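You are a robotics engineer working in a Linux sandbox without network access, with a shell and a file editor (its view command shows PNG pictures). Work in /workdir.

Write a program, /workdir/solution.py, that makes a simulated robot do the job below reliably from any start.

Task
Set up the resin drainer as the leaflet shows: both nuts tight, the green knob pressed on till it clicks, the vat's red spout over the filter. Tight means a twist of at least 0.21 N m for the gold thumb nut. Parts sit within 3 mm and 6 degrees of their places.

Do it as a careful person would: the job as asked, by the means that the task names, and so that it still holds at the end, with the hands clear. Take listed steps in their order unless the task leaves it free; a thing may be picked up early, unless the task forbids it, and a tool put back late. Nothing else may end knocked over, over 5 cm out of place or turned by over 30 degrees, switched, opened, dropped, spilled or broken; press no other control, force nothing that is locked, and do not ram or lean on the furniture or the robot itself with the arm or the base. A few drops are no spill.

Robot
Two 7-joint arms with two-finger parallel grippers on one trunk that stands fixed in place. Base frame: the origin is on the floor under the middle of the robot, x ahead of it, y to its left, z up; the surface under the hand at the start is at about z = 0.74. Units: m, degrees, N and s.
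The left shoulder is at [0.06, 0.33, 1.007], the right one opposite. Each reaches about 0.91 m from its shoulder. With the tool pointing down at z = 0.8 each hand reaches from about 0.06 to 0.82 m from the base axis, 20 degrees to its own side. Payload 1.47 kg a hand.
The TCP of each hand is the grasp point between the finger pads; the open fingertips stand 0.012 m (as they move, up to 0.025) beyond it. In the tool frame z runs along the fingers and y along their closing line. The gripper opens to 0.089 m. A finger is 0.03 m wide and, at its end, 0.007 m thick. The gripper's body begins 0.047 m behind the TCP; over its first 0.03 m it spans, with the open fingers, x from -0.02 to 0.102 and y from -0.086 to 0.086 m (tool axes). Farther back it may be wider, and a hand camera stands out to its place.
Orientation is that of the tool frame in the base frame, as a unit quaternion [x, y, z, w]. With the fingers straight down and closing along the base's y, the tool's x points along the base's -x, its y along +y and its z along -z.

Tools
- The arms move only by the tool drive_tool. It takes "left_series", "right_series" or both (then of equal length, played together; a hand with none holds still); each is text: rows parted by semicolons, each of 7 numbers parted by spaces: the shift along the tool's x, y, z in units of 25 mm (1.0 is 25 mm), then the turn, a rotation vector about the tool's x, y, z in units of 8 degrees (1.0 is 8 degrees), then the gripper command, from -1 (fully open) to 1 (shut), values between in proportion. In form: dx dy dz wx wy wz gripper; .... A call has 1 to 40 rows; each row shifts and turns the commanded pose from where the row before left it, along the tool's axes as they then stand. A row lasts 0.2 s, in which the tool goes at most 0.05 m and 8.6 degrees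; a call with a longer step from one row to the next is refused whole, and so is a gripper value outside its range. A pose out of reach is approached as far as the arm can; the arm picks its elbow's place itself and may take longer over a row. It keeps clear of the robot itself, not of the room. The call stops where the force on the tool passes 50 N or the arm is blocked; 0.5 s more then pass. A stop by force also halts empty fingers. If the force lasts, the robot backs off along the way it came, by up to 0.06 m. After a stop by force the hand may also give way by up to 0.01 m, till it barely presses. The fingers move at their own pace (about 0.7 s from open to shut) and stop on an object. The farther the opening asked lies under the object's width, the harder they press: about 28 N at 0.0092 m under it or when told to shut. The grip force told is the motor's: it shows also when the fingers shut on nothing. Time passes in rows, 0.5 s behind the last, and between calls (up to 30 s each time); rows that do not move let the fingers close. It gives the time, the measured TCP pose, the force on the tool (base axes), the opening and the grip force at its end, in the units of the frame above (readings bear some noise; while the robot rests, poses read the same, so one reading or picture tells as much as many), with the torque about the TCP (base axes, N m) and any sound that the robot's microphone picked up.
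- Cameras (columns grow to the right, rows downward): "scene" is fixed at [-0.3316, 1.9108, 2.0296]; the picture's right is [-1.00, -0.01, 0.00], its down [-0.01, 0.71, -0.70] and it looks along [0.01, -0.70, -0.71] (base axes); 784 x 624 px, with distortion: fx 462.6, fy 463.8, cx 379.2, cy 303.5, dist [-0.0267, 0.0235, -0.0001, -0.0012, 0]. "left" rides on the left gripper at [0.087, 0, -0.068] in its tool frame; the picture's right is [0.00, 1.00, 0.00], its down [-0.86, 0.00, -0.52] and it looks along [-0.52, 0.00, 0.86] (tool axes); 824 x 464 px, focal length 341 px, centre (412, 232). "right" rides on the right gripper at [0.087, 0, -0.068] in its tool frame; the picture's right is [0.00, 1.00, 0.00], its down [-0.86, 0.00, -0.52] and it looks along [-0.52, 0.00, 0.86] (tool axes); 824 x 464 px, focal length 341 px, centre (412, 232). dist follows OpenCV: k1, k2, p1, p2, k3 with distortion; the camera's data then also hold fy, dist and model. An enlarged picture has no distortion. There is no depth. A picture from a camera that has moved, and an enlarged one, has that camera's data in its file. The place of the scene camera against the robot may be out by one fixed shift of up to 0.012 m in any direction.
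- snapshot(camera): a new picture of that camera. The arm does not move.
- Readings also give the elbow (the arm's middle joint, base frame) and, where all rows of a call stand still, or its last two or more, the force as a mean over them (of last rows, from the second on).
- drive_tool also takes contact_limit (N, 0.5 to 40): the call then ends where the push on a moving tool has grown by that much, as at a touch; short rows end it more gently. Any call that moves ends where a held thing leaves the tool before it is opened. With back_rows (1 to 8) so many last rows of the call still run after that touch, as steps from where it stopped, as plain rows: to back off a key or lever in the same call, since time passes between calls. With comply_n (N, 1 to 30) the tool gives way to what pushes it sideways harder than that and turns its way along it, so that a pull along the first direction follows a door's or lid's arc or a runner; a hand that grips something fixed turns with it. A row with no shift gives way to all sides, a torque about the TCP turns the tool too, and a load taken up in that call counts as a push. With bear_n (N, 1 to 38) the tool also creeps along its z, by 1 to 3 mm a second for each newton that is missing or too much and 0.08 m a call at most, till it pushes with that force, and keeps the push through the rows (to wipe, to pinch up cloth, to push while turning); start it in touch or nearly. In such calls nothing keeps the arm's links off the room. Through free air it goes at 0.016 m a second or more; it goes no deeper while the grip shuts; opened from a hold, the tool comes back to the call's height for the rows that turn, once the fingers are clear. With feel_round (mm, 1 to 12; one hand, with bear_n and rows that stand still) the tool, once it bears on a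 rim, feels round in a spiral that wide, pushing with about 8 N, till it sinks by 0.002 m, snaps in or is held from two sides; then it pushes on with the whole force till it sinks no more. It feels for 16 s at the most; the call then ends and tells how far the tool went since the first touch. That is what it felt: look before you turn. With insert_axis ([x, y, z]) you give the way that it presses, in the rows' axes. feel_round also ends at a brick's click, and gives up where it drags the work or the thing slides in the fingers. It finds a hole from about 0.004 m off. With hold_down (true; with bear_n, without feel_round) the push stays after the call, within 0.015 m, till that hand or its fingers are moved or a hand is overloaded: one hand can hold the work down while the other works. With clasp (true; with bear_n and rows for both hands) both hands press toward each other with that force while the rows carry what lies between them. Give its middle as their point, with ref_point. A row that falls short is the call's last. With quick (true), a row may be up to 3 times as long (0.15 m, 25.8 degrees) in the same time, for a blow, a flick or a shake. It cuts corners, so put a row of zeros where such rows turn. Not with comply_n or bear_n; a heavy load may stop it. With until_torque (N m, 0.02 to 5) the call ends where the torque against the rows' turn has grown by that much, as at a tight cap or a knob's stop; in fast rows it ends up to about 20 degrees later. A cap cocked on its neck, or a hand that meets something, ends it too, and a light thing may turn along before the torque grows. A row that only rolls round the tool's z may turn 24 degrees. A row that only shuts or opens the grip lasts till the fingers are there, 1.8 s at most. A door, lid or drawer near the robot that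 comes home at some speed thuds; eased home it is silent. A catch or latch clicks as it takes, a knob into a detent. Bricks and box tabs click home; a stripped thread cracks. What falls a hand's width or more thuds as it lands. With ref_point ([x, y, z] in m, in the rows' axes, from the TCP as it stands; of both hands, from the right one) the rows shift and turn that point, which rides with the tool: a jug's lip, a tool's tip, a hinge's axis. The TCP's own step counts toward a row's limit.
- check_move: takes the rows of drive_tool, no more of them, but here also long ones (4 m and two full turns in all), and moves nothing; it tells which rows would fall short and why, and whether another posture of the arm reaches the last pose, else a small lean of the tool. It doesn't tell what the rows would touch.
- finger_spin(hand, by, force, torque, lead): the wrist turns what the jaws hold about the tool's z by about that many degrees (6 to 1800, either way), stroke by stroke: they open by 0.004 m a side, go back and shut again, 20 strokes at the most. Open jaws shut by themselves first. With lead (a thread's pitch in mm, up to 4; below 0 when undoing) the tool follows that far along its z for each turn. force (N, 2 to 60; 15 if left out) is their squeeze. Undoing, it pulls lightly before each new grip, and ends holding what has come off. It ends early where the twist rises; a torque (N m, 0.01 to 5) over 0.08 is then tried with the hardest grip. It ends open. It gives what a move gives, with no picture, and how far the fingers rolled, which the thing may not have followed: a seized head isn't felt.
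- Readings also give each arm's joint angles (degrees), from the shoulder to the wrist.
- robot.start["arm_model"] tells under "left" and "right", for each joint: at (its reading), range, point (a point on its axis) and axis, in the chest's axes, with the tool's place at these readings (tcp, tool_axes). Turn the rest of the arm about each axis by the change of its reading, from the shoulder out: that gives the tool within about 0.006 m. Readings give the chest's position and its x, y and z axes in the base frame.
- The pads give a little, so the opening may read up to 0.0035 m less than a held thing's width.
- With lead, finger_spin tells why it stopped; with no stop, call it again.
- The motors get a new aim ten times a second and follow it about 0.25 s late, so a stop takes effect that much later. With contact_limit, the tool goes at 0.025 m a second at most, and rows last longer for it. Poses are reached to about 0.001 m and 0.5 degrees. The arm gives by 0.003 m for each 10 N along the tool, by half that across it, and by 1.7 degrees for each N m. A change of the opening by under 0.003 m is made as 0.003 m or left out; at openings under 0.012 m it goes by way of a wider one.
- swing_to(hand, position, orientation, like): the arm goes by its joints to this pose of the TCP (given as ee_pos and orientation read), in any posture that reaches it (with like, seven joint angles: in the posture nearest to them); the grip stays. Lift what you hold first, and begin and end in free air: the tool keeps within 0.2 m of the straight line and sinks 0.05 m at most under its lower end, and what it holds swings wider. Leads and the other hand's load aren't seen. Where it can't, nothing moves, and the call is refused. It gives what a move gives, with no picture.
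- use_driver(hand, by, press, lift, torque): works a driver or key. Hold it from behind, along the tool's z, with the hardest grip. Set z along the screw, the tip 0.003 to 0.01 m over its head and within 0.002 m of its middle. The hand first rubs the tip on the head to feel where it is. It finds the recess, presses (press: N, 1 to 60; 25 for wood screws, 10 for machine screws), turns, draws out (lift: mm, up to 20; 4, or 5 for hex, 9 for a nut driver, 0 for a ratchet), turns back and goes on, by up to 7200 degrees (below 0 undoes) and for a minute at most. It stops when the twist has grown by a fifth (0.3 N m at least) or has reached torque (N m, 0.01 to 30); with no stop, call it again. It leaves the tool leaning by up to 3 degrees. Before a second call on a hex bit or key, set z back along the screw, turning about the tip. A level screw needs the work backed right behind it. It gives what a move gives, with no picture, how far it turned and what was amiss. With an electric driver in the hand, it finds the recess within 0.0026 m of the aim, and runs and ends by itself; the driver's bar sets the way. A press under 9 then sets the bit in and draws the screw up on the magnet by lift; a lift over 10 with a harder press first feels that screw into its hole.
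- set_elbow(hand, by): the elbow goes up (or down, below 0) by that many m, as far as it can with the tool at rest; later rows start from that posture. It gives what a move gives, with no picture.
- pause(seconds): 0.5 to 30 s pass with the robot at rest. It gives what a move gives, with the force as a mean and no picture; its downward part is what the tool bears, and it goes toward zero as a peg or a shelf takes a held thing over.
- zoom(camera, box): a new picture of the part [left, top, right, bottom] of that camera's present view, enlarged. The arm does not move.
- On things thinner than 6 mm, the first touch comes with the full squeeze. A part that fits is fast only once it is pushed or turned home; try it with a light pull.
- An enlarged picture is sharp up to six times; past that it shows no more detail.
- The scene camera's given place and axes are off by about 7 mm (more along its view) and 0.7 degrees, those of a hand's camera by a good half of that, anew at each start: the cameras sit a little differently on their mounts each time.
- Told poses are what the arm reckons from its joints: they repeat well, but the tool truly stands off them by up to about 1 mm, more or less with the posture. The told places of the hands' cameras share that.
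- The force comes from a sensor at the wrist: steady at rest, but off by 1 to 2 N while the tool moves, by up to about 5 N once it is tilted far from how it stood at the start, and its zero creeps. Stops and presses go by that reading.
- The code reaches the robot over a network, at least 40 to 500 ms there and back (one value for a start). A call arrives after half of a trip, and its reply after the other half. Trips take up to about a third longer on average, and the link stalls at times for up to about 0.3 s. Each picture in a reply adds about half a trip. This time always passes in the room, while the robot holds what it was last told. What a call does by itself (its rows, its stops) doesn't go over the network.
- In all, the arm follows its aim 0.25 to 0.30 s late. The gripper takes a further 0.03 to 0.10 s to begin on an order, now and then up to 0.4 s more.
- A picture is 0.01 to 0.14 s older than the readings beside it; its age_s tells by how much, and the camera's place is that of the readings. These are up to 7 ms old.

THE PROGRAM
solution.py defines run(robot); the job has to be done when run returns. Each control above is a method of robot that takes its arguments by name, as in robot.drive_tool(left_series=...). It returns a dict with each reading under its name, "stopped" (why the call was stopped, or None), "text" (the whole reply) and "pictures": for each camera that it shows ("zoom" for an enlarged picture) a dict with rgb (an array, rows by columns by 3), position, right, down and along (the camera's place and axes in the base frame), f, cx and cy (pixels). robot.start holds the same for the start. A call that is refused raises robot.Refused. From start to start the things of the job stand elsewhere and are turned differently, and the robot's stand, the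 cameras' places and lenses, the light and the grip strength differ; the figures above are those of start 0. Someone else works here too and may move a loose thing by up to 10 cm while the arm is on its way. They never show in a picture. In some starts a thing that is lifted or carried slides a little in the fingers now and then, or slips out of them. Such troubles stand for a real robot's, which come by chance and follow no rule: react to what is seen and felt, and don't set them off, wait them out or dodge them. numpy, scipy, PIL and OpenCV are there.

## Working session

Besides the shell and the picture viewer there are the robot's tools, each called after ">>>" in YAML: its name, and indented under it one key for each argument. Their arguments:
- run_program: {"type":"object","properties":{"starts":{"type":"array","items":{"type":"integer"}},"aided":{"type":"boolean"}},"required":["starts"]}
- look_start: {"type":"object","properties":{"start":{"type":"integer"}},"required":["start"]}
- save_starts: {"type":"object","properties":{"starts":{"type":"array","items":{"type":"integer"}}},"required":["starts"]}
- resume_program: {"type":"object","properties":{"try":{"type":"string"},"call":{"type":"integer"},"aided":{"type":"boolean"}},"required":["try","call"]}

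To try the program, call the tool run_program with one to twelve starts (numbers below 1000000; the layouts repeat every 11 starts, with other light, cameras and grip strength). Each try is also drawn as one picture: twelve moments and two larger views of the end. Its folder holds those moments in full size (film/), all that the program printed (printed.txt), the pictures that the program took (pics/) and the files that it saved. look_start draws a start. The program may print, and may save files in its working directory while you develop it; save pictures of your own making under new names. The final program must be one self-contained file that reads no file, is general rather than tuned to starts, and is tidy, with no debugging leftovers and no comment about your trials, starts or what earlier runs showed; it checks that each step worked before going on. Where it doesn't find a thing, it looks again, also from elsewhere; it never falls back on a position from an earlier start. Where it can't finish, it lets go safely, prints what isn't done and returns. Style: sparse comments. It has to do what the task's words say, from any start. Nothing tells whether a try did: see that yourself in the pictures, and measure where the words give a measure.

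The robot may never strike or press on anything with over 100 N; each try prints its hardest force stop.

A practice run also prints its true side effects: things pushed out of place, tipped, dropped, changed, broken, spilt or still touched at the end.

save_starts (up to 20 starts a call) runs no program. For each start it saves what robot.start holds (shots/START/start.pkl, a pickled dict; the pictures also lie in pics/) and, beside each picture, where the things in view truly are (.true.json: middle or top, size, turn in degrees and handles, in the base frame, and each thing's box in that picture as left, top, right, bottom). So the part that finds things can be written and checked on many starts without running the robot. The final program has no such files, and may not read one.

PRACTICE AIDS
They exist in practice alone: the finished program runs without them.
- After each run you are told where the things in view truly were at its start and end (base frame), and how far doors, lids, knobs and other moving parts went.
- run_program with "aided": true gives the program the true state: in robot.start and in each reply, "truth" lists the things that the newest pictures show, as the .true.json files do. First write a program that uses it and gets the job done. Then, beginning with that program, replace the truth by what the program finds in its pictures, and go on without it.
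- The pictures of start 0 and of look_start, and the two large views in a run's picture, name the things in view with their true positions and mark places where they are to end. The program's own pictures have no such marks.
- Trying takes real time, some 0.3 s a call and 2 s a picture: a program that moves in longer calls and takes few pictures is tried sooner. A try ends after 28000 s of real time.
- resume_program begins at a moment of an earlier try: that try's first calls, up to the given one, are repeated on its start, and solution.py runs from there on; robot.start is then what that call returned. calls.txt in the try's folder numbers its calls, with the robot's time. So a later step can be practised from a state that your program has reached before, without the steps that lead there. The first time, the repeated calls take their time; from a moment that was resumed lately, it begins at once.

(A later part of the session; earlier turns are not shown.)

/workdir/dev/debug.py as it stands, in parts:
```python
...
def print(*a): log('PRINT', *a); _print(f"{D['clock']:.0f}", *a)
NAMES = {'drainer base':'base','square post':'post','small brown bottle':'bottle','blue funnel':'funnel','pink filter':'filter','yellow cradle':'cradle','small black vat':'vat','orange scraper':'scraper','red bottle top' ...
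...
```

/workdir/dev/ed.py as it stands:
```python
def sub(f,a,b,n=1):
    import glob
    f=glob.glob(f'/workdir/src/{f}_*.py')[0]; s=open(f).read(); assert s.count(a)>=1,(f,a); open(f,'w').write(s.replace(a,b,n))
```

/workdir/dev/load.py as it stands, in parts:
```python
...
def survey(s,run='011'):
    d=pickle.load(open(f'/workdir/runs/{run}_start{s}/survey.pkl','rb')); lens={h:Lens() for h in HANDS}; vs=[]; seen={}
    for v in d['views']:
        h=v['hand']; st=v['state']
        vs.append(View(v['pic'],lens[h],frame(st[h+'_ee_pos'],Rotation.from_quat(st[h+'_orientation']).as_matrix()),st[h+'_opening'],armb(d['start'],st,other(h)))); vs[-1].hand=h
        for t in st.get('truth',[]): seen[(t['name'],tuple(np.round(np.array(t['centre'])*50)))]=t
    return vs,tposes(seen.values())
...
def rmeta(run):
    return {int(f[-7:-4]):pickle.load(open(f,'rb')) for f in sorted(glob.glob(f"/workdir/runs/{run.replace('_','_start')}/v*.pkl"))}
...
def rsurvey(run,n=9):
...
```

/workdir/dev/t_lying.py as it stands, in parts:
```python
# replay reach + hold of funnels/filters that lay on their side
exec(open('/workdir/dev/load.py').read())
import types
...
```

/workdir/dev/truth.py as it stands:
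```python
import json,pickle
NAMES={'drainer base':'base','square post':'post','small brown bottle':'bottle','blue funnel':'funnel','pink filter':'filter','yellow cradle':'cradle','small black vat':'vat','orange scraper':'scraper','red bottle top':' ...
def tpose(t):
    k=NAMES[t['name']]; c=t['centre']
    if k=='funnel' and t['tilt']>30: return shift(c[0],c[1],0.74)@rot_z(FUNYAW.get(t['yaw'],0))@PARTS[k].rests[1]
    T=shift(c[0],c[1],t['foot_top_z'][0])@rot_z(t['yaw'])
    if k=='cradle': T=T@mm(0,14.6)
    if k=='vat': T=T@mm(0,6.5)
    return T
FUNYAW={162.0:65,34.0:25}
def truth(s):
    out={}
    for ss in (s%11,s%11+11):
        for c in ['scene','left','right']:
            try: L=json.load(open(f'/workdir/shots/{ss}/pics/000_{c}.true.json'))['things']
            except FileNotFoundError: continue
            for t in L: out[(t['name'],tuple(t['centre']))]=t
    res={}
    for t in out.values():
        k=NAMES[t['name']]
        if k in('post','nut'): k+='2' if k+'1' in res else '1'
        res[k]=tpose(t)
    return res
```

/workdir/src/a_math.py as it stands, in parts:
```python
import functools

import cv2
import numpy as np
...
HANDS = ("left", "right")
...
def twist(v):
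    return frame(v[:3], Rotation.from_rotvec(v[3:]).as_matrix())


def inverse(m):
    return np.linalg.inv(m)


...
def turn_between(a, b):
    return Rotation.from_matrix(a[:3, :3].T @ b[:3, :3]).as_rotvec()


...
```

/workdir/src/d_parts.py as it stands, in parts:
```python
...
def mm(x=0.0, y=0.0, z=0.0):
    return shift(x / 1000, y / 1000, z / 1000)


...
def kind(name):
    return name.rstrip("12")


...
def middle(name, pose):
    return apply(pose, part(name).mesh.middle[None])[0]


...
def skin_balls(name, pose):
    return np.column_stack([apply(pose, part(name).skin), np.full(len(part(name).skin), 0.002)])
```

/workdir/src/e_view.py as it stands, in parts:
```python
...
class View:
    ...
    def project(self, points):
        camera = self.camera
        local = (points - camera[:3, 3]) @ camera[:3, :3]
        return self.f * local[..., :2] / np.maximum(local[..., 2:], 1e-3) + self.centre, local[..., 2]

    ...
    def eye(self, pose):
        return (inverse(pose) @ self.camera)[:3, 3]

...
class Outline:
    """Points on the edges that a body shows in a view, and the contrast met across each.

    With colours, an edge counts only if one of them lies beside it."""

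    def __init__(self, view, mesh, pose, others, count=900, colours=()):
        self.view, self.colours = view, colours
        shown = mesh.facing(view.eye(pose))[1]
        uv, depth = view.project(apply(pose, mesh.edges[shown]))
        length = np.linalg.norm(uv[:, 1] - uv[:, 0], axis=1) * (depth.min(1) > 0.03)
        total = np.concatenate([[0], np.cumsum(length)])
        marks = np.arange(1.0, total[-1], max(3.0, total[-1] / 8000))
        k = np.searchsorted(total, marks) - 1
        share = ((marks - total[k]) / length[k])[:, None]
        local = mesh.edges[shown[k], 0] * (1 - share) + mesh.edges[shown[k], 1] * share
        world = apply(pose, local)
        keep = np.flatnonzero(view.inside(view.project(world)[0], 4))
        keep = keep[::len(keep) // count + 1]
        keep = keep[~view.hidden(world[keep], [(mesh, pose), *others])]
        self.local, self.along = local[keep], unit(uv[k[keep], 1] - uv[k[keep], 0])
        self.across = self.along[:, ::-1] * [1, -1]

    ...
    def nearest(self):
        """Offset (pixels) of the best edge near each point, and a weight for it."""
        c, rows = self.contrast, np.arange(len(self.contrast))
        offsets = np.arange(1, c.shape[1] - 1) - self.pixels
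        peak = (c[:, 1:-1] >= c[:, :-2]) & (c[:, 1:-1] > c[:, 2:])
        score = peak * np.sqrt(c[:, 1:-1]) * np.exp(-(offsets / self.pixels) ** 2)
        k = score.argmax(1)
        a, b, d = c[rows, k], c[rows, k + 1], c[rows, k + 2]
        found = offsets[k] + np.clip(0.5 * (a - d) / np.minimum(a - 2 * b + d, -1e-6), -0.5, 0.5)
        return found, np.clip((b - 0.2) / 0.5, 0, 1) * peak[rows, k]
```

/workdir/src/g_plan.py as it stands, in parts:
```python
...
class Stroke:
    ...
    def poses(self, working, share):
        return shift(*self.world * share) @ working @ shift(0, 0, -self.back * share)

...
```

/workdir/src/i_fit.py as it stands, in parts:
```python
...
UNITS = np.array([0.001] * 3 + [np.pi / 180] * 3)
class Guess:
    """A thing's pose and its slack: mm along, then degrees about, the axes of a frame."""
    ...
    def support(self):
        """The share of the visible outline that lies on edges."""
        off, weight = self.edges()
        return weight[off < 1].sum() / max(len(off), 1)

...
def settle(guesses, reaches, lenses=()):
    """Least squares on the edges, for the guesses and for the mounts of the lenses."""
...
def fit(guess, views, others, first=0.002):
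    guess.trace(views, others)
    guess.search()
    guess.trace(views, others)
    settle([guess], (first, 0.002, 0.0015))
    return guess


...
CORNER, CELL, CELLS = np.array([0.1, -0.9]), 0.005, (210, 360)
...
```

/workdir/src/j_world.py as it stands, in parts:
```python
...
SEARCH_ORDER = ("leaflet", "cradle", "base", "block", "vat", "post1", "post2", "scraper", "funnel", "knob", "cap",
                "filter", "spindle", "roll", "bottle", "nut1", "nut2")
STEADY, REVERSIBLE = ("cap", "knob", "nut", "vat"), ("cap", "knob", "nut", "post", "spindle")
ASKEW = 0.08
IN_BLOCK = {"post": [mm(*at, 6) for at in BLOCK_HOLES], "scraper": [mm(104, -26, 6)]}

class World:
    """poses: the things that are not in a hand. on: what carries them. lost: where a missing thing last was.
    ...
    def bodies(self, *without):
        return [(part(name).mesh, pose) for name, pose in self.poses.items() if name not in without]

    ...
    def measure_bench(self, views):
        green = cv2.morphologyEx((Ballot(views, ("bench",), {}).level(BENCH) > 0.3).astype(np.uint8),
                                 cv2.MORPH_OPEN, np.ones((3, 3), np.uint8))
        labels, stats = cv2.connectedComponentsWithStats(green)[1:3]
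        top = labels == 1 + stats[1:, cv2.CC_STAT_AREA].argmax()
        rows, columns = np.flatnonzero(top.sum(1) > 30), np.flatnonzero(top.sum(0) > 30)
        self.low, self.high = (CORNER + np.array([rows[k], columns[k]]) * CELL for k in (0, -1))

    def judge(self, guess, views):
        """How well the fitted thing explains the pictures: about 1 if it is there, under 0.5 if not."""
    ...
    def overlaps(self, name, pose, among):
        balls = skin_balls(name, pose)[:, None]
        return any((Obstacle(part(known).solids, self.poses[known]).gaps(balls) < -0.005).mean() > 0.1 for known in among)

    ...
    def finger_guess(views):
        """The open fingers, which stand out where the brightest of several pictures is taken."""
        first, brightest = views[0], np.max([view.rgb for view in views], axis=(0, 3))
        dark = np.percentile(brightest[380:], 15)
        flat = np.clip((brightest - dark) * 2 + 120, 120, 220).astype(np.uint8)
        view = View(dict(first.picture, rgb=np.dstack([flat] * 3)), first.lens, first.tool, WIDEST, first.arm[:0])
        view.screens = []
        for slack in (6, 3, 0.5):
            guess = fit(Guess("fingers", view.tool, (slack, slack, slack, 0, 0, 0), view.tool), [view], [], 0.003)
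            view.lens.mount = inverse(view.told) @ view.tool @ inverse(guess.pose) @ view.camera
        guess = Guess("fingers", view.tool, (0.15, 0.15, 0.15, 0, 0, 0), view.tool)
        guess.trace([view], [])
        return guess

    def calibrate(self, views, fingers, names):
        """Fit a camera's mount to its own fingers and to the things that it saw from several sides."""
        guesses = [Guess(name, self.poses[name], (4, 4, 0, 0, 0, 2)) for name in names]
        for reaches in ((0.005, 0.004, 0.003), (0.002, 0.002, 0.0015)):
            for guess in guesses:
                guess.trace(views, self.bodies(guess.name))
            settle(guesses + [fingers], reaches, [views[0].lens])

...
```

View /tmp/m.png

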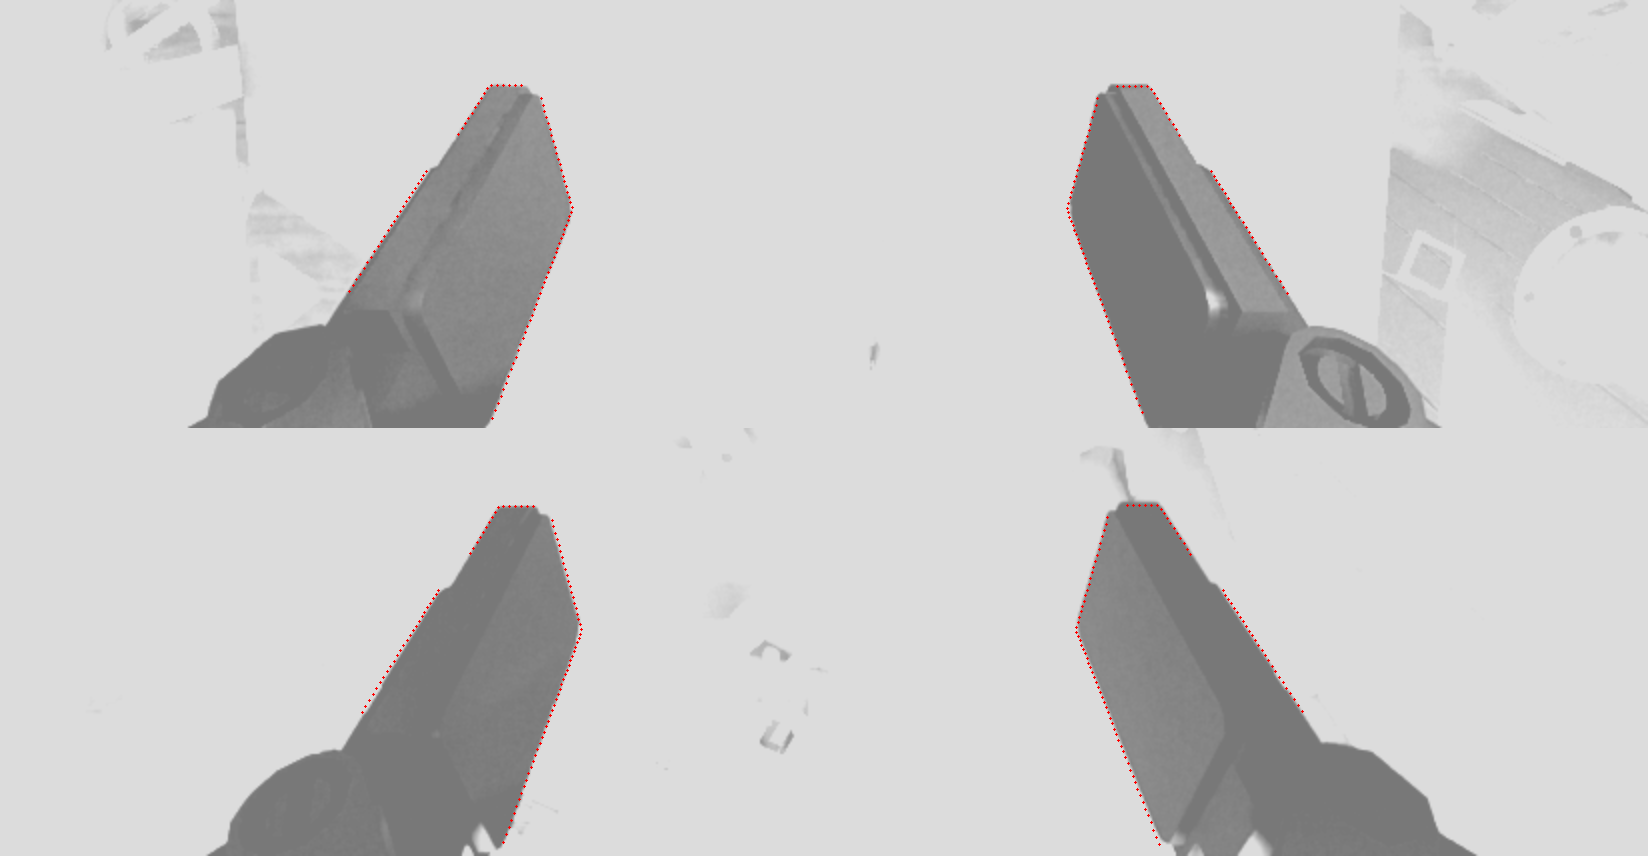

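```bash
cd /workdir && cat > /tmp/cal.py <<'E'
exec(open('/workdir/dev/load.py').read())
np.set_printoptions(precision=1)
def ms(l): return np.r_[l.mount[:3, 3] * 1000, np.degrees(turn_between(np.eye(4), l.mount))].round(1).tolist()
for run in sys.argv[1:]:
    vs=rsurvey(run)[:9]; w=World(); w.survey(vs)
    M=rmeta(run); T=[t for d in list(M.values())[:12] for t in d['truth']]
    print(run,[ms(v.lens) for v in vs[:2]],list(w.lost))
    for n in ('cradle','base','block','vat'):
        p=w.poses[n]; t=[t for t in T if NAMES.get(t['name'])==n]; c=np.array(t[0]['centre']) if t else middle(n,p)
        print(n,(middle(n,p)-c)*1000)
        for v in vs:
            g=fit(Guess(n,p,(6,6,0,0,0,2)),[v],w.bodies(n),0.004)
            if g.outlines and len(g.outlines[0].local)>60: print('    ',vs.index(v),v.hand[0],len(g.outlines[0].local),round(g.support(),2),(middle(n,g.pose)-c)[:2]*1000,end=';')
        print()
E
OMP_NUM_THREADS=1 python3 /tmp/cal.py 031_62; cat runs/031_start62/pics/000_left.json; cat runs/031_start59/pics/000_right.json; grep -a -m12 "swing" runs/031_start62/log.txt | cut -c1-200
```

```text
031_62 [[2.2, 2.6, -3.0, 0.6, -0.5, 0.3], [-1.1, 0.5, -2.8, -0.7, 0.4, 0.2]] ['knob', 'cap', 'bottle', 'funnel']
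cradle [-2.8 -1.1  0.1]
     1 r 563 0.91 [-0.7  0.3];     3 r 468 0.88 [-1.3  0.5];     4 r 405 0.91 [-1.5  1.2];     5 r 61 0.8 [0.1 0.7];     6 r 407 0.84 [-0.7  0.8];
base [-1.2  3.7 -0.2]
     1 r 446 0.89 [-1.2  1.2];     2 l 717 0.91 [-0.4  0.6];     3 r 570 0.88 [-2.   1.5];     4 r 421 0.62 [-4.2 -0.7];     5 r 422 0.83 [-1.1  1.5];     6 r 586 0.88 [-1.1  2. ];     7 l 771 0.9 [-0.6  0.5];     8 l 287 0.86 [-0.7  0.6];
block [3.2 4.3 0. ]
     0 l 291 0.95 [-0.3  0.7];     1 r 67 1.0 [-0.5  1.2];     2 l 318 0.98 [-0.4  0.5];     3 r 273 0.99 [-2.4  1.1];     5 r 111 1.0 [-1.7  2. ];     6 r 194 0.81 [-1.2  2.5];     7 l 307 1.0 [-0.3  0.4];     8 l 163 1.0 [-0.5  0.4];
vat [-7.8 -0.9 -0.1]
     1 r 324 0.9 [-2.1  0.6];     2 l 96 0.84 [-1.3  0.2];     3 r 275 0.85 [-2.5  0.9];     4 r 331 0.8 [-1.6  0.3];     5 r 262 0.65 [-1.1  0.8];
{"position": [0.3728, 0.6573, 1.0855], "right": [-0.0015, 1.0, 0.0006], "down": [0.8562, 0.0009, 0.5166], "along": [0.5166, 0.0012, -0.8562], "f": 341.0, "cx": 412.0, "cy": 232.0, "age_s": 0.037}{"position": [0.3507, -0.1504, 1.0894], "right": [-0.0015, 1.0, -0.0004], "down": [0.8561, 0.0016, 0.5167], "along": [0.5167, 0.0004, -0.8562], "f": 341.0, "cx": 412.0, "cy": 232.0, "age_s": 0.028}   2.3   #1 swing l   p [ 440.7  359.6 1099.5] F [0.0, 0.2, 0.1] M [-0.03, 0.0, 0.01] w 88.7 0.1 q [-102, -39, 68, 97, 28, 110, 145]  
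   5.1   #4 swing r   p [ 400.  -250.1 1100.2] F [0.0, 0.0, -0.2] M [0.0, 0.01, 0.0] w 88.7 0.0 q [77, -23, -53, 106, -11, 102, -152]  
  12.1   #7 swing r   p [ 600.1 -380.1 1100.2] F [-0.1, -0.2, -0.3] M [0.01, -0.02, 0.01] w 88.7 0.1 q [23, 14, -21, 82, -20, 86, 94]  
  14.7   #9 swing r   p [ 740.3 -169.8 1110.2] F [0.2, 0.3, -0.1] M [-0.05, 0.03, -0.03] w 88.7 0.2 q [9, 20, 8, 82, -17, 46, 24]  
  17.1   #11 swing r   p [ 360.1 -329.8 1120.2] F [0.0, 0.1, 0.1] M [-0.01, 0.0, 0.0] w 88.7 0.1 q [1, -33, 0, 122, 0, 91, 30]  
  22.8   #13 swing l   p [ 600.3  100.3 1099.2] F [0.2, -0.2, 0.2] M [0.05, 0.02, 0.0] w 88.7 0.0 q [13, 16, 1, 80, 25, 79, -80]  
  25.6   #15 swing l   p [ 769.6  300.2 1099.8] F [0.0, -0.3, 0.0] M [0.03, -0.01, 0.03] w 88.7 0.1 q [5, 20, -3, 86, -1, 36, 4]  
  57.4   #17 swing r   p [ 270.4 -398.9 1159.2] F [0.2, 0.1, 0.0] M [-0.01, 0.03, 0.0] w 88.7 0.0 q [2, -46, -10, 121, -7, 104, 31]  
  61.2   #18 swing l   p [ 430.7  403.6 1099.4] F [0.1, 0.4, 0.1] M [-0.06, 0.02, 0.01] w 88.7 0.0 q [69, -24, -66, 100, -13, 102, -144]  
  64.7   #20 swing l   p [ 270.3  399.9 1159.7] F [-0.1, 0.3, -0.3] M [-0.05, -0.01, -0.01] w 88.7 0.1 q [-3, -46, -7, 121, -5, 104, -30]  
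  69.0   #22 swing r   p [ 595.  -446.4 1100.8] F [0.0, -0.3, -0.1] M [0.03, 0.0, -0.01] w 88.7 0.1 q [8, 11, -12, 86, -23, 82, 87]  
  72.1   #24 swing r   p [ 709.8 -146.6 1110.1] F [0.0, 0.3, -0.3] M [-0.04, -0.03, -0.03] w 88.7 0.1 q [18, 15, 1, 88, -18, 46, 31]  
```

```bash
cd /workdir && cat dev/ed.py && cat > dev/t_cal.py <<'E'
# t_cal.py SCALE RUNS: survey with made-up mount errors; compare the camera found with the unperturbed result
exec(open('/workdir/dev/load.py').read())
import os
np.set_printoptions(precision=1)
def ms(m): return np.r_[m[:3, 3] * 1000, np.degrees(turn_between(np.eye(4), m))].round(1).tolist()
scale=float(sys.argv[1]); seed=int(os.environ.get('SEED',0))
if '-q' in sys.argv: SEARCH_ORDER=SEARCH_ORDER[:5]
for run in [a for a in sys.argv[2:] if a[0].isdigit()]:
    vs=rsurvey(run)[:9]; M=rmeta(run); ref={d['hand']:d['mount'] for d in M.values()}
    f=f'/tmp/ref_{run}.pkl'
    if os.path.exists(f): ref=pickle.load(open(f,'rb'))
    rng=np.random.default_rng(int(run[4:])*10+seed); P={h:twist(rng.normal(size=6)*[2.8,2.3,4.5,.25,.25,.25]*UNITS*scale) if scale else ref[h] for h in HANDS}
    for v in vs:
        v.told=v.told@ref[v.hand]@inverse(P[v.hand]); t=v.told
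        v.picture=dict(v.picture,position=t[:3,3],right=t[:3,0],down=t[:3,1],along=t[:3,2])
    t0=time.process_time(); w=World(); w.survey(vs); L={v.hand:v.lens for v in vs}
    E={h:ms(inverse(P[h])@L[h].mount) for h in HANDS}
    T=[t for d in list(M.values())[:1] for t in d['truth']]; err={}
    for n in w.poses:
        ts=[np.linalg.norm((middle(n,w.poses[n])-t['centre'])[:2])*1000 for t in T if NAMES.get(t['name'])==kind(n) and n in SEARCH_ORDER[1:5]]
        if ts: err[n]=round(float(min(ts)),1)
    bad=any(np.abs(e[:3]).max()>1.2 or np.abs(e[3:]).max()>0.25 for e in E.values()) or w.lost
    print('BAD' if bad else 'ok ',run,*( [E, {h:ms(P[h]) for h in HANDS}] if bad else []),list(w.lost),'err',max(err.values(),default=0),f'{time.process_time()-t0:.0f}s',flush=True)
    if '-s' in sys.argv: pickle.dump({h:L[h].mount for h in HANDS},open(f,'wb'))
E
export OMP_NUM_THREADS=1
(python3 dev/t_cal.py 2 -q 029_48 029_49 029_50 029_51 029_52 029_53 029_54 > /tmp/a.txt &  python3 dev/t_cal.py 2 -q 029_55 029_56 029_57 031_60 031_61 031_63 031_64 > /tmp/b.txt; wait); cut -c1-260 /tmp/a.txt /tmp/b.txt
```

```text
def sub(f,a,b,n=1):
    import glob
    f=glob.glob(f'/workdir/src/{f}_*.py')[0]; s=open(f).read(); assert s.count(a)>=1,(f,a); open(f,'w').write(s.replace(a,b,n))
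BAD 029_48 {'left': [2.4, 0.7, -0.1, 0.8, -1.0, 0.1], 'right': [0.6, -1.1, -0.2, -0.1, -0.0, -0.0]} {'left': [-6.0, -4.3, -3.8, -0.8, 1.0, 0.2], 'right': [3.9, 1.6, 3.5, 0.6, -0.2, -0.1]} ['base'] err 7.8 17s
BAD 029_49 {'left': [-0.1, -0.0, -0.3, 0.0, 0.0, -0.0], 'right': [1.8, -1.7, 0.8, -0.7, -0.5, -0.0]} {'left': [-3.3, -6.8, -1.4, -0.3, 0.3, 0.3], 'right': [-0.5, 3.0, -4.6, 1.2, 0.7, 0.0]} [] err 4.8 16s
BAD 029_50 {'left': [2.5, 0.7, 1.0, 0.0, -0.8, 0.1], 'right': [-0.9, 0.8, 0.1, 0.1, 0.1, 0.0]} {'left': [3.9, -4.0, -2.6, 0.3, 1.0, -0.7], 'right': [-6.4, 1.7, -11.2, -0.6, 0.4, 0.1]} [] err 5.8 17s
ok  029_51 [] err 2.8 13s
BAD 029_52 {'left': [-0.0, 0.6, -0.2, 0.1, 0.0, 0.0], 'right': [-2.5, 1.5, -0.3, 0.6, 0.3, -0.1]} {'left': [1.9, -1.7, 1.8, -0.4, 0.7, -0.6], 'right': [-4.5, 2.3, 0.7, -1.0, -0.0, -0.4]} [] err 7.2 15s
BAD 029_53 {'left': [-0.8, -1.9, 2.3, -0.4, 0.5, 0.9], 'right': [-0.3, 0.5, -0.1, 0.1, 0.0, 0.0]} {'left': [0.2, 0.7, 2.4, 0.3, -0.8, -0.7], 'right': [-8.1, -1.9, 2.9, 0.2, -0.8, -0.3]} [] err 4.2 14s
BAD 029_54 {'left': [-0.4, 0.4, 1.0, -0.3, 0.3, -0.0], 'right': [0.9, 12.9, -23.8, 0.3, -0.6, -0.2]} {'left': [0.9, -0.8, -6.8, 0.5, -0.4, -0.2], 'right': [-1.9, -1.7, 25.2, 0.2, 0.5, 0.5]} ['cradle', 'vat'] err 4.6 16s
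BAD 029_55 {'left': [-2.1, 0.7, -0.2, 0.4, 0.7, -0.2], 'right': [0.0, -0.3, 0.7, -0.6, 0.7, 0.5]} {'left': [-4.1, -1.9, -16.4, -0.3, -0.8, -0.3], 'right': [-2.6, 1.9, -15.3, 0.4, -0.8, -0.5]} ['base', 'block'] err 5.6 16s
ok  029_56 [] err 3.0 16s
BAD 029_57 {'left': [0.8, -0.2, -0.0, 0.3, -0.4, -0.0], 'right': [0.3, 0.1, 0.0, 0.0, -0.0, 0.0]} {'left': [-5.7, -1.1, 1.0, -0.7, 0.7, 0.5], 'right': [-0.6, -8.7, -0.7, -0.1, 0.2, 0.3]} [] err 5.1 16s
ok  031_60 [] err 4.4 17s
ok  031_61 [] err 1.6 13s
ok  031_63 [] err 2.1 13s
ok  031_64 [] err 2.8 15s
```

```bash
cd /workdir && cat > /tmp/e.py <<'E'
exec(open('/workdir/dev/ed.py').read())
sub('j','''        for slack in (6, 3, 0.5):
            guess = fit(Guess("fingers", view.tool, (slack, slack, slack, 0, 0, 0), view.tool), [view], [], 0.003)
            view.lens.mount = inverse(view.told) @ view.tool @ inverse(guess.pose) @ view.camera
''','''        scattered = [mm(x, 0, z) for x in (0, -10, 10) for z in range(-24, 25, 8)]
        for slack, starts in ((5, scattered), (3, [mm()]), (0.5, [mm()])):
            guess = max((fit(Guess("fingers", view.tool @ start, (slack, slack, slack, 0, 0, 0), view.tool), [view], [], 0.003)
                         for start in starts), key=Guess.evidence)
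            view.lens.mount = inverse(view.told) @ view.tool @ inverse(guess.pose) @ view.camera
''')
sub('j','''        guesses = [Guess(name, self.poses[name], (4, 4, 0, 0, 0, 2)) for name in names]
        for reaches in ((0.005, 0.004, 0.003), (0.002, 0.002, 0.0015)):
''','''        guesses = [Guess(name, self.poses[name], (6, 6, 0, 0, 0, 2)) for name in names]
        for guess, view in itertools.product(guesses, views):
            alone = fit(Guess(guess.name, guess.pose, (7, 7, 0, 0, 0, 2)), [view], self.bodies(guess.name), 0.004)
            if alone.support() > 0.6 and len(alone.outlines[0].local) > 60:
                alone.outlines[0].pins = view.project(alone.outlines[0].world)[0]
                guess.outlines += alone.outlines
        settle(guesses + [fingers], (0.03, 0.012, 0.006), [views[0].lens])
        for reaches in ((0.003, 0.003), (0.002, 0.002, 0.0015)):
''')
sub('e','''    With colours, an edge counts only if one of them lies beside it."""''','''    With colours, an edge counts only if one of them lies beside it. pins: where the points lie, if that is known."""''')
sub('e','''self.view, self.colours = view, colours
''','''self.view, self.colours, self.pins = view, colours, None
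''')
sub('e','''        c, rows = self.contrast, np.arange(len(self.contrast))
''','''        if self.pins is not None:
            return ((self.pins - self.view.project(self.world)[0]) * self.across).sum(1), np.ones(len(self.pins))
        c, rows = self.contrast, np.arange(len(self.contrast))
''')
sub('a','import functools\n','import functools\nimport itertools\n')
E
python3 /tmp/e.py; sed -n 1,30p src/a_math.py; export OMP_NUM_THREADS=1
(python3 dev/t_cal.py 2 -q 029_48 029_49 029_50 029_51 029_52 029_53 029_54 > /tmp/a.txt &  python3 dev/t_cal.py 2 -q 029_55 029_56 029_57 031_60 031_61 031_63 031_64 > /tmp/b.txt; wait); cut -c1-260 /tmp/a.txt /tmp/b.txt
```

```text
import functools
import itertools

import cv2
import numpy as np
from scipy.sparse.csgraph import dijkstra
from scipy.spatial.transform import Rotation

HANDS = ("left", "right")
X, Y, Z = np.eye(3)
BENCH = 0.74
WIDEST = 0.0888
EYE, GAZE = np.array([0.087, 0.0, -0.068]), np.array([-0.52, 0.0, 0.86])


class Trouble(Exception):
    """A step went wrong; the caller looks again and retries."""


class Moved(Trouble):
    """Something is not where the plan had it."""


def attempt(action, *arguments):
    try:
        action(*arguments)
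    except Trouble as trouble:
        print(trouble)


ok  029_48 [] err 1.2 14s
ok  029_49 [] err 0.5 14s
ok  029_50 [] err 1.2 14s
ok  029_51 [] err 2.8 14s
ok  029_52 [] err 1.8 13s
ok  029_53 [] err 2.5 14s
ok  029_54 [] err 2.2 15s
ok  029_55 [] err 0.9 14s
ok  029_56 [] err 0.9 14s
ok  029_57 [] err 0.8 15s
ok  031_60 [] err 1.9 15s
ok  031_61 [] err 1.6 15s
ok  031_63 [] err 1.5 13s
ok  031_64 [] err 1.3 14s
```

```bash
cd /workdir && cat > /tmp/e.py <<'E'
exec(open('/workdir/dev/ed.py').read())
sub('j','''        self.low, self.high = (CORNER + np.array([rows[k], columns[k]]) * CELL for k in (0, -1))
''','''        self.low, self.high = (CORNER + np.array([rows[k], columns[k]]) * CELL for k in (0, -1))
        self.high[1] = min(self.high[1], self.low[1] + BENCH_WIDTH)
''')
sub('j','ASKEW = 0.08\n','ASKEW, BENCH_WIDTH = 0.08, 1.25\n')
sub('j','''        balls = skin_balls(name, pose)[:, None]
        return any(''','''        """Whether the thing would reach into a wall, or into one of the things among."""
        balls = skin_balls(name, pose)[:, None]
        if balls[..., 0].max() > self.high[0] + 0.03 or balls[..., 1].min() < self.low[1] - 0.03:
            return True
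        return any(''')
E
python3 /tmp/e.py; export OMP_NUM_THREADS=1
python3 dev/t_cal.py 0 -s 031_59 > /tmp/a.txt & python3 dev/t_cal.py 0 -s 031_62 > /tmp/b.txt; wait; cut -c1-260 /tmp/a.txt /tmp/b.txt
(SEED=1 python3 dev/t_cal.py 3 -q 029_48 029_49 029_50 029_51 029_52 029_53 029_54 031_59 028_44 028_45 028_46 028_47 > /tmp/a.txt &  SEED=1 python3 dev/t_cal.py 3 -q 029_55 029_56 029_57 029_58 031_60 031_61 031_63 031_64 031_62 027_38 027_39 027_40 > /tmp/b.txt; wait); cut -c1-260 /tmp/a.txt /tmp/b.txt
```

```text
BAD 031_59 {'left': [-0.8, 0.1, 0.2, 0.0, 0.1, -0.1], 'right': [0.8, -5.6, 7.7, -0.5, -0.6, 0.3]} {'left': [-6.1, 2.4, -2.0, -0.0, -0.2, -0.4], 'right': [2.4, 1.6, 4.8, 0.5, 0.1, 0.1]} [] err 1.5 19s
BAD 031_62 {'left': [1.0, 0.9, 0.4, 0.4, -0.5, 0.1], 'right': [0.8, -0.3, -0.1, -0.6, 0.2, 0.2]} {'left': [1.2, 1.6, -3.4, 0.2, -0.1, 0.2], 'right': [-2.0, 0.8, -2.9, -0.1, 0.2, 0.1]} ['funnel'] err 1.8 17s
BAD 029_48 {'left': [-16.8, -26.1, 21.2, 0.5, -0.1, -1.2], 'right': [1.1, -1.4, -0.1, -0.2, -0.1, -0.0]} {'left': [22.4, 6.8, -3.2, 0.3, -0.0, 0.6], 'right': [-7.0, 2.8, -10.0, -0.4, -0.2, 0.1]} ['base', 'block'] err 1.4 16s
ok  029_49 [] err 0.5 14s
ok  029_50 [] err 1.2 14s
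BAD 029_51 {'left': [-0.5, 0.7, 0.0, 0.1, 0.0, -0.0], 'right': [-12.5, -2.3, -23.3, 0.4, 0.2, -1.0]} {'left': [-4.7, -4.5, 2.2, -0.1, -0.9, -0.3], 'right': [15.9, 0.6, 13.6, -0.4, 1.2, 1.2]} ['cradle', 'vat'] err 0.6 16s
ok  029_52 [] err 1.9 13s
ok  029_53 [] err 2.5 13s
BAD 029_54 {'left': [12.7, -12.9, -3.4, 1.1, 0.5, 0.8], 'right': [-12.9, -22.3, 5.5, -0.0, 0.3, 0.8]} {'left': [-18.4, -0.7, -8.1, -0.8, -0.8, -0.7], 'right': [15.6, 6.7, -13.9, 0.3, -0.0, -0.7]} ['cradle', 'base', 'block', 'vat'] err 0 12s
ok  031_59 [] err 1.5 15s
BAD 028_44 {'left': [-0.8, 0.6, 0.1, 0.1, 0.0, -0.1], 'right': [-0.8, 1.9, -0.3, 0.2, 0.1, 0.0]} {'left': [-11.9, -4.8, 16.4, 0.4, 0.9, -0.2], 'right': [5.4, 0.0, -20.5, -0.4, 0.1, 1.0]} [] err 3.0 14s
ok  028_45 [] err 1.5 15s
ok  028_46 [] err 0.9 14s
ok  028_47 [] err 2.1 14s
ok  029_55 [] err 0.9 13s
ok  029_56 [] err 0.9 13s
ok  029_57 [] err 0.8 14s
ok  029_58 [] err 0.6 14s
ok  031_60 [] err 1.9 14s
ok  031_61 [] err 1.6 14s
ok  031_63 [] err 1.5 11s
ok  031_64 [] err 1.2 13s
ok  031_62 [] err 1.8 14s
ok  027_38 [] err 1.5 15s
ok  027_39 [] err 1.0 12s
ok  027_40 [] err 1.6 14s
```

```bash
cd /workdir && cat > /tmp/e.py <<'E'
exec(open('/workdir/dev/ed.py').read())
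sub('j','scattered = [mm(x, 0, z) for x in (0, -10, 10) for z in range(-24, 25, 8)]','scattered = [mm(*at) for at in itertools.product((0, -10, 10), (0, -10, 10), range(-24, 25, 8))]')
E
python3 /tmp/e.py; export OMP_NUM_THREADS=1
SEED=1 python3 dev/t_cal.py 3 -q 029_48 029_51 029_54 | cut -c1-200; python3 dev/lg.py 031_63 1180 1262.5 -a | grep -v "refit\|held" | cut -c1-175 | tail -42 | head -32; grep -a NOROUTE runs/031_start63/log.txt runs/031_start60/log.txt | cut -c1-330 | sed -n '1,4p;16,20p'
```

```text
ok  029_48 [] err 1.1 12s
ok  029_51 [] err 2.8 12s
ok  029_54 [] err 2.2 17s
1262.3 PRINT there is no free route for the left arm; trying again
1262.3 > install ==== cradle
1262.3 > fetch cradle r g25(0) 1.5+0.8=2.3 to [ 0.52 -0.2 ]
1262.3 NOROUTE left [[78.0 20.0 -6.0 82.0 -42.0 73.0 -91.0] [-4.0 -46.0 -7.0 121.0 -5.0 104.0 -91.0]] [-10.18 37.81] [[0.37338988183270844 -0.20987106075205614 1.0928043719394
1262.3 PRINT there is no free route for the left arm; trying again
1262.3 > install ==== cradle
1262.3 > fetch cradle r g20(0) 1.5+0.8=2.3 to [ 0.52 -0.2 ]
1262.3 NOROUTE left [[78.0 20.0 -6.0 82.0 -42.0 73.0 -91.0] [-4.0 -46.0 -7.0 121.0 -5.0 104.0 -91.0]] [-10.18 37.81] [[0.37338988183270844 -0.20987106075205614 1.0928043719394
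1262.3 PRINT there is no free route for the left arm; trying again
1262.3 > install ==== cradle
1262.3 > fetch cradle r g40(0) 1.7+0.7=2.4 to [ 0.52 -0.2 ]
1262.3 NOROUTE left [[78.0 20.0 -6.0 82.0 -42.0 73.0 -91.0] [-4.0 -46.0 -7.0 121.0 -5.0 104.0 -91.0]] [-10.18 37.81] [[0.37338988183270844 -0.20987106075205614 1.0928043719394
1262.3 PRINT there is no free route for the left arm; trying again
1262.3 > install ==== cradle
1262.3 > fetch cradle r g21(15) 1.7+0.7=2.4 to [ 0.52 -0.2 ]
1262.3 NOROUTE left [[78.0 20.0 -6.0 82.0 -42.0 73.0 -91.0] [-4.0 -46.0 -7.0 121.0 -5.0 104.0 -91.0]] [-10.18 37.81] [[0.37338988183270844 -0.20987106075205614 1.0928043719394
1262.3 PRINT there is no free route for the left arm; trying again
1262.3 > install ==== cradle
1262.3 > fetch cradle r g0(0) 1.3+1.3=2.6 to [ 0.52 -0.2 ]
1262.3 NOROUTE left [[78.0 20.0 -6.0 82.0 -42.0 73.0 -91.0] [-4.0 -46.0 -7.0 121.0 -5.0 104.0 -91.0]] [-10.18 37.81] [[0.37338988183270844 -0.20987106075205614 1.0928043719394
1262.3 PRINT there is no free route for the left arm; trying again
1262.3 > install ==== cradle
1262.3 > fetch cradle r g22(30) 2.0+0.7=2.7 to [ 0.52 -0.2 ]
1262.3 NOROUTE left [[78.0 20.0 -6.0 82.0 -42.0 73.0 -91.0] [-4.0 -46.0 -7.0 121.0 -5.0 104.0 -91.0]] [-10.18 37.81] [[0.37338988183270844 -0.20987106075205614 1.0928043719394
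1262.3 PRINT there is no free route for the left arm; trying again
1262.3 > install ==== cradle
1262.3 > fetch cradle r g35(0) 2.0+0.7=2.7 to [ 0.52 -0.2 ]
1262.3 NOROUTE left [[78.0 20.0 -6.0 82.0 -42.0 73.0 -91.0] [-4.0 -46.0 -7.0 121.0 -5.0 104.0 -91.0]] [-10.18 37.81] [[0.37338988183270844 -0.20987106075205614 1.0928043719394
1262.3 PRINT there is no free route for the left arm; trying again
1262.3 > install ==== cradle
1262.3 > fetch cradle r g41(0) 1.5+1.3=2.7 to [ 0.52 -0.2 ]
1262.3 NOROUTE left [[78.0 20.0 -6.0 82.0 -42.0 73.0 -91.0] [-4.0 -46.0 -7.0 121.0 -5.0 104.0 -91.0]] [-10.18 37.81] [[0.37338988183270844 -0.20987106075205614 1.0928043719394
runs/031_start63/log.txt: 913.5    NOROUTE right [[-21.0, 41.0, 68.0, 117.0, -48.0, 56.0, -147.0], [-93.0, 56.0, 77.0, 136.0, 34.0, 66.0, -125.0]] [ 7.64 13.  ] [[0.4458535994792195, -0.00837600556047527, 0.8173928526976125], [0.43223499625407485, -0.22252325096179282, 0.9566720206931821]]
runs/031_start63/log.txt:1249.3    NOROUTE left [[80.0, 27.0, -9.0, 98.0, -48.0, 54.0, -74.0], [-4.0, -46.0, -7.0, 121.0, -5.0, 104.0, -110.0]] [20.62 37.81] [[0.3736790641845317, -0.20972248093802948, 0.9151051297869462], [0.27000000000000013, 0.4000000000000001, 1.16]]
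runs/031_start63/log.txt:1253.8    NOROUTE left [[79.0, 23.0, -8.0, 95.0, -46.0, 60.0, -80.0], [-4.0, -46.0, -7.0, 121.0, -5.0, 104.0, -90.0]] [ 9.25 37.81] [[0.3738493895793817, -0.20893738257532024, 0.9734927326702142], [0.27000000000000013, 0.4000000000000001, 1.16]]
runs/031_start63/log.txt:1258.0    NOROUTE left [[79.0, 20.0, -7.0, 90.0, -44.0, 66.0, -86.0], [-4.0, -46.0, -7.0, 121.0, -5.0, 104.0, -86.0]] [-4.18 37.81] [[0.3734965348019005, -0.20962581060086893, 1.0341138603853992], [0.27000000000000013, 0.4000000000000001, 1.16]]
runs/031_start60/log.txt: 851.6    NOROUTE right [[42.0, 53.0, 10.0, 62.0, -9.0, 65.0, -45.0], [-23.0, 57.0, 41.0, 80.0, 65.0, 69.0, -126.0]] [18.35 13.  ] [[0.518276059256463, 0.17876446340934307, 0.817694704642665], [0.6916252206955668, -0.059483784181657035, 0.9578819583258555]]
runs/031_start60/log.txt: 992.1    NOROUTE left [[54.0, 64.0, -14.0, 48.0, -18.0, 64.0, 86.0], [18.0, 16.0, 1.0, 100.0, -16.0, 36.0, 29.0]] [21.44 13.89] [[0.6273212810954945, -0.1447694380460958, 0.8232556966926506], [0.6922003827236796, 0.1424498300478596, 1.0135314324628781]]
```

```bash
cd /workdir && cat src/h_rig.py | sed -n 1,127p; ls runs/0[23]*/noroute*.pkl | wc -l; cat dev/t_stuck.py | head -30
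```

```text
# ---------------------------------------------------------------- the robot

class Rig:
    """The robot's calls, in terms of poses."""

    def __init__(self, robot):
        self.robot, self.state = robot, dict(robot.start)
        chest = frame(self.state["chest position"], np.array(self.state["chest axes"]).T)
        self.chain = {hand: Chain(self.state["arm_model"][hand], chest) for hand in HANDS}
        self.lens = {hand: Lens() for hand in HANDS}
        self.asked = {hand: self.opening(hand) for hand in HANDS}
        self.heard, self.last = "", {}

    def call(self, name, **arguments):
        try:
            reply = getattr(self.robot, name)(**arguments)
        except self.robot.Refused as refusal:
            raise Trouble(f"{name} was refused: {refusal}") from None
        self.state.update(reply)
        self.heard += str(reply.get("heard") or "")
        return reply

    def tool(self, hand):
        return frame(self.state[hand + "_ee_pos"], Rotation.from_quat(self.state[hand + "_orientation"]).as_matrix())

    def joints(self, hand):
        return np.array(self.state[hand + "_joint angles"], float)

    def opening(self, hand):
        return float(self.state[hand + "_opening"])

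    def force(self, hand):
        return np.array(self.state[hand + "_ft_force"], float)

    def twist_about(self, hand, centre):
        """The torque on the tool about the upright through a point."""
        return self.state[hand + "_moment"][2] + np.cross(self.tool(hand)[:3, 3] - centre, self.force(hand))[2]

    def clicked(self):
        return "snap" in self.heard or "click" in self.heard

    def balls(self, hand, joints=None, every=1):
        links = self.chain[hand].links(self.joints(hand) if joints is None else joints)
        return np.concatenate([arm_balls(links), carried(links[3], gripper_balls(WIDEST)[::every])])

    def view(self, hand, picture):
        return View(picture, self.lens[hand], self.tool(hand), self.opening(hand), self.balls(other(hand)))

    def snapshot(self, hand):
        self.last[hand] = self.view(hand, self.call("snapshot", camera=hand)["pictures"][hand])
        return self.last[hand]

    def zoom(self, hand, point, half):
        """An enlarged picture of what lies within half (m) of a point, in the view that the hand has now."""
        last = self.last[hand]
        uv, depth = last.project(apply(last.tool @ inverse(self.tool(hand)), point[None])[0])
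        size = np.clip(half * last.f / depth, last.size[1] / 11, last.size[1] / 2) * last.size / last.size[1]
        centre = np.clip(uv, size, last.size - size)
        box = [int(v) for v in (*centre - size, *centre + size)]
        return self.view(hand, self.call("zoom", camera=hand, box=box)["pictures"]["zoom"])

    def rows(self, hand, steps, **options):
        """Play (shift, turn) steps, given along the tool's axes."""
        grip = np.clip(1 - 2 * self.asked[hand] / WIDEST, -1, 1)
        text = ";".join(" ".join(f"{v:.4f}" for v in (*step[:3] / 0.025, *np.degrees(step[3:]) / 8, grip))
                        for step in np.asarray(steps, float))
        return self.call("drive_tool", **{hand + "_series": text}, **options)

    def drive(self, hand, *goals, speed=0.1, rest=0, **options):
        """Straight lines through the goals."""
        here, steps = self.tool(hand), []
        for goal in goals:
            turn = turn_between(here, goal)
            count = int(max(apart(here, goal) / (0.2 * speed), np.degrees(np.linalg.norm(turn)) / 5)) + 1
            for k in range(count):
                along = blend(here, goal, k / count)[:3, :3].T @ (goal[:3, 3] - here[:3, 3])
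                steps.append(np.concatenate([along, turn]) / count)
            here = goal
        steps += [np.zeros(6)] * rest
        for first in range(0, len(steps), 40):
            reply = self.rows(hand, steps[first:first + 40], **options)
            if reply["stopped"]:
                break
        return reply

    def circle(self, hand, centre, degrees, rise, step=None, **options):
        """Turn the tool about the upright through centre. Tells how far it went, and whether it was stopped."""
        start = self.tool(hand)
        upright = lean(start) > 177 and np.linalg.norm(start[:2, 3] - centre[:2]) < 0.003
        count = int(abs(degrees) / (step or (7 if not upright else 13 if options else 22))) + 1
        batch = 10 if options and not upright else 40
        if upright:
            row = np.array([0, 0, -rise, 0, 0, -np.radians(degrees)]) / count
        else:
            move = inverse(start) @ shift(*centre + Z * rise / count) @ rot_z(degrees / count) @ shift(*-centre) @ start
            row = np.concatenate([move[:3, 3], turn_between(np.eye(4), move)])
        for first in range(0, count, batch):
            stopped = self.rows(hand, [row] * min(batch, count - first), **options)["stopped"]
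            if stopped:
                break
        went = heading(self.tool(hand) @ inverse(start))
        return degrees / 2 + wrap(went - degrees / 2), bool(stopped)

    def jaws(self, hand, opening):
        self.asked[hand] = min(opening, WIDEST)
        return self.rows(hand, np.zeros((1, 6)))

    def swing(self, hand, goal, splits=2):
        """To a posture, in legs short enough for the arm to keep to the line in joint space."""
        chain, start = self.chain[hand], self.joints(hand)
        path = chain.tool(start + (goal - start) * np.linspace(0, 1, 21)[:, None])[:, :3, 3]
        line = path[0] + (path[-1] - path[0]) * np.linspace(0, 1, 21)[:, None]
        wide = np.linalg.norm(path - line, axis=1).max() > 0.14 or path[:, 2].min() < min(path[[0, -1], 2]) - 0.03
        if not wide:
            pose = chain.tool(goal)
            try:
                reply = self.call("swing_to", hand=hand, position=pose[:3, 3].tolist(), like=goal.tolist(),
                                  orientation=Rotation.from_matrix(pose[:3, :3]).as_quat().tolist())
            except Trouble:
                if not splits:
                    raise
            else:
                if reply["stopped"]:
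                    raise Trouble(f"the {hand} arm stopped: {reply['stopped']}")
                return
        for posture in ((start + goal) / 2, goal):
            self.swing(hand, posture, splits - (not wide))
64
# t_stuck.py RUN VIEW NAME: plan for a part as found from the three views ending at VIEW
exec(open('/workdir/dev/t_find.py').read().split("if __name__")[0])
run,k,name=sys.argv[1],int(sys.argv[2]),sys.argv[3]
M=rmeta(run); w=world_of(M[k],name); w.lost[name]=None; views=[rview(run,j) for j in (k-2,k-1,k)]
print(w.find(name,views,None,0.3,True),middle(name,w.poses[name]),lean(w.poses[name]),w.askew)
class R: pass
r=R(); r.start=start(0); rig=Rig(r); T=Tactics(rig,w); T.choose_parking()
def show():
    t0=time.process_time(); t=T.to_spot(name); print('to_spot',t and (t.pick.hand,part(name).grips.index(t.pick.grip),t.pick.grip.tilt,t.pick.cost,t.cost,t.blockers),round(time.process_time()-t0))
show(); t0=time.process_time(); s=T.shove(name); print('shove',s and (s.hand,s.cost,s.pose[:3,3]*1000,s.go.world*1000,s.index),round(time.process_time()-t0))
if s: w.poses[name]=shift(*s.go.world*0.8)@w.poses[name]; show()
```

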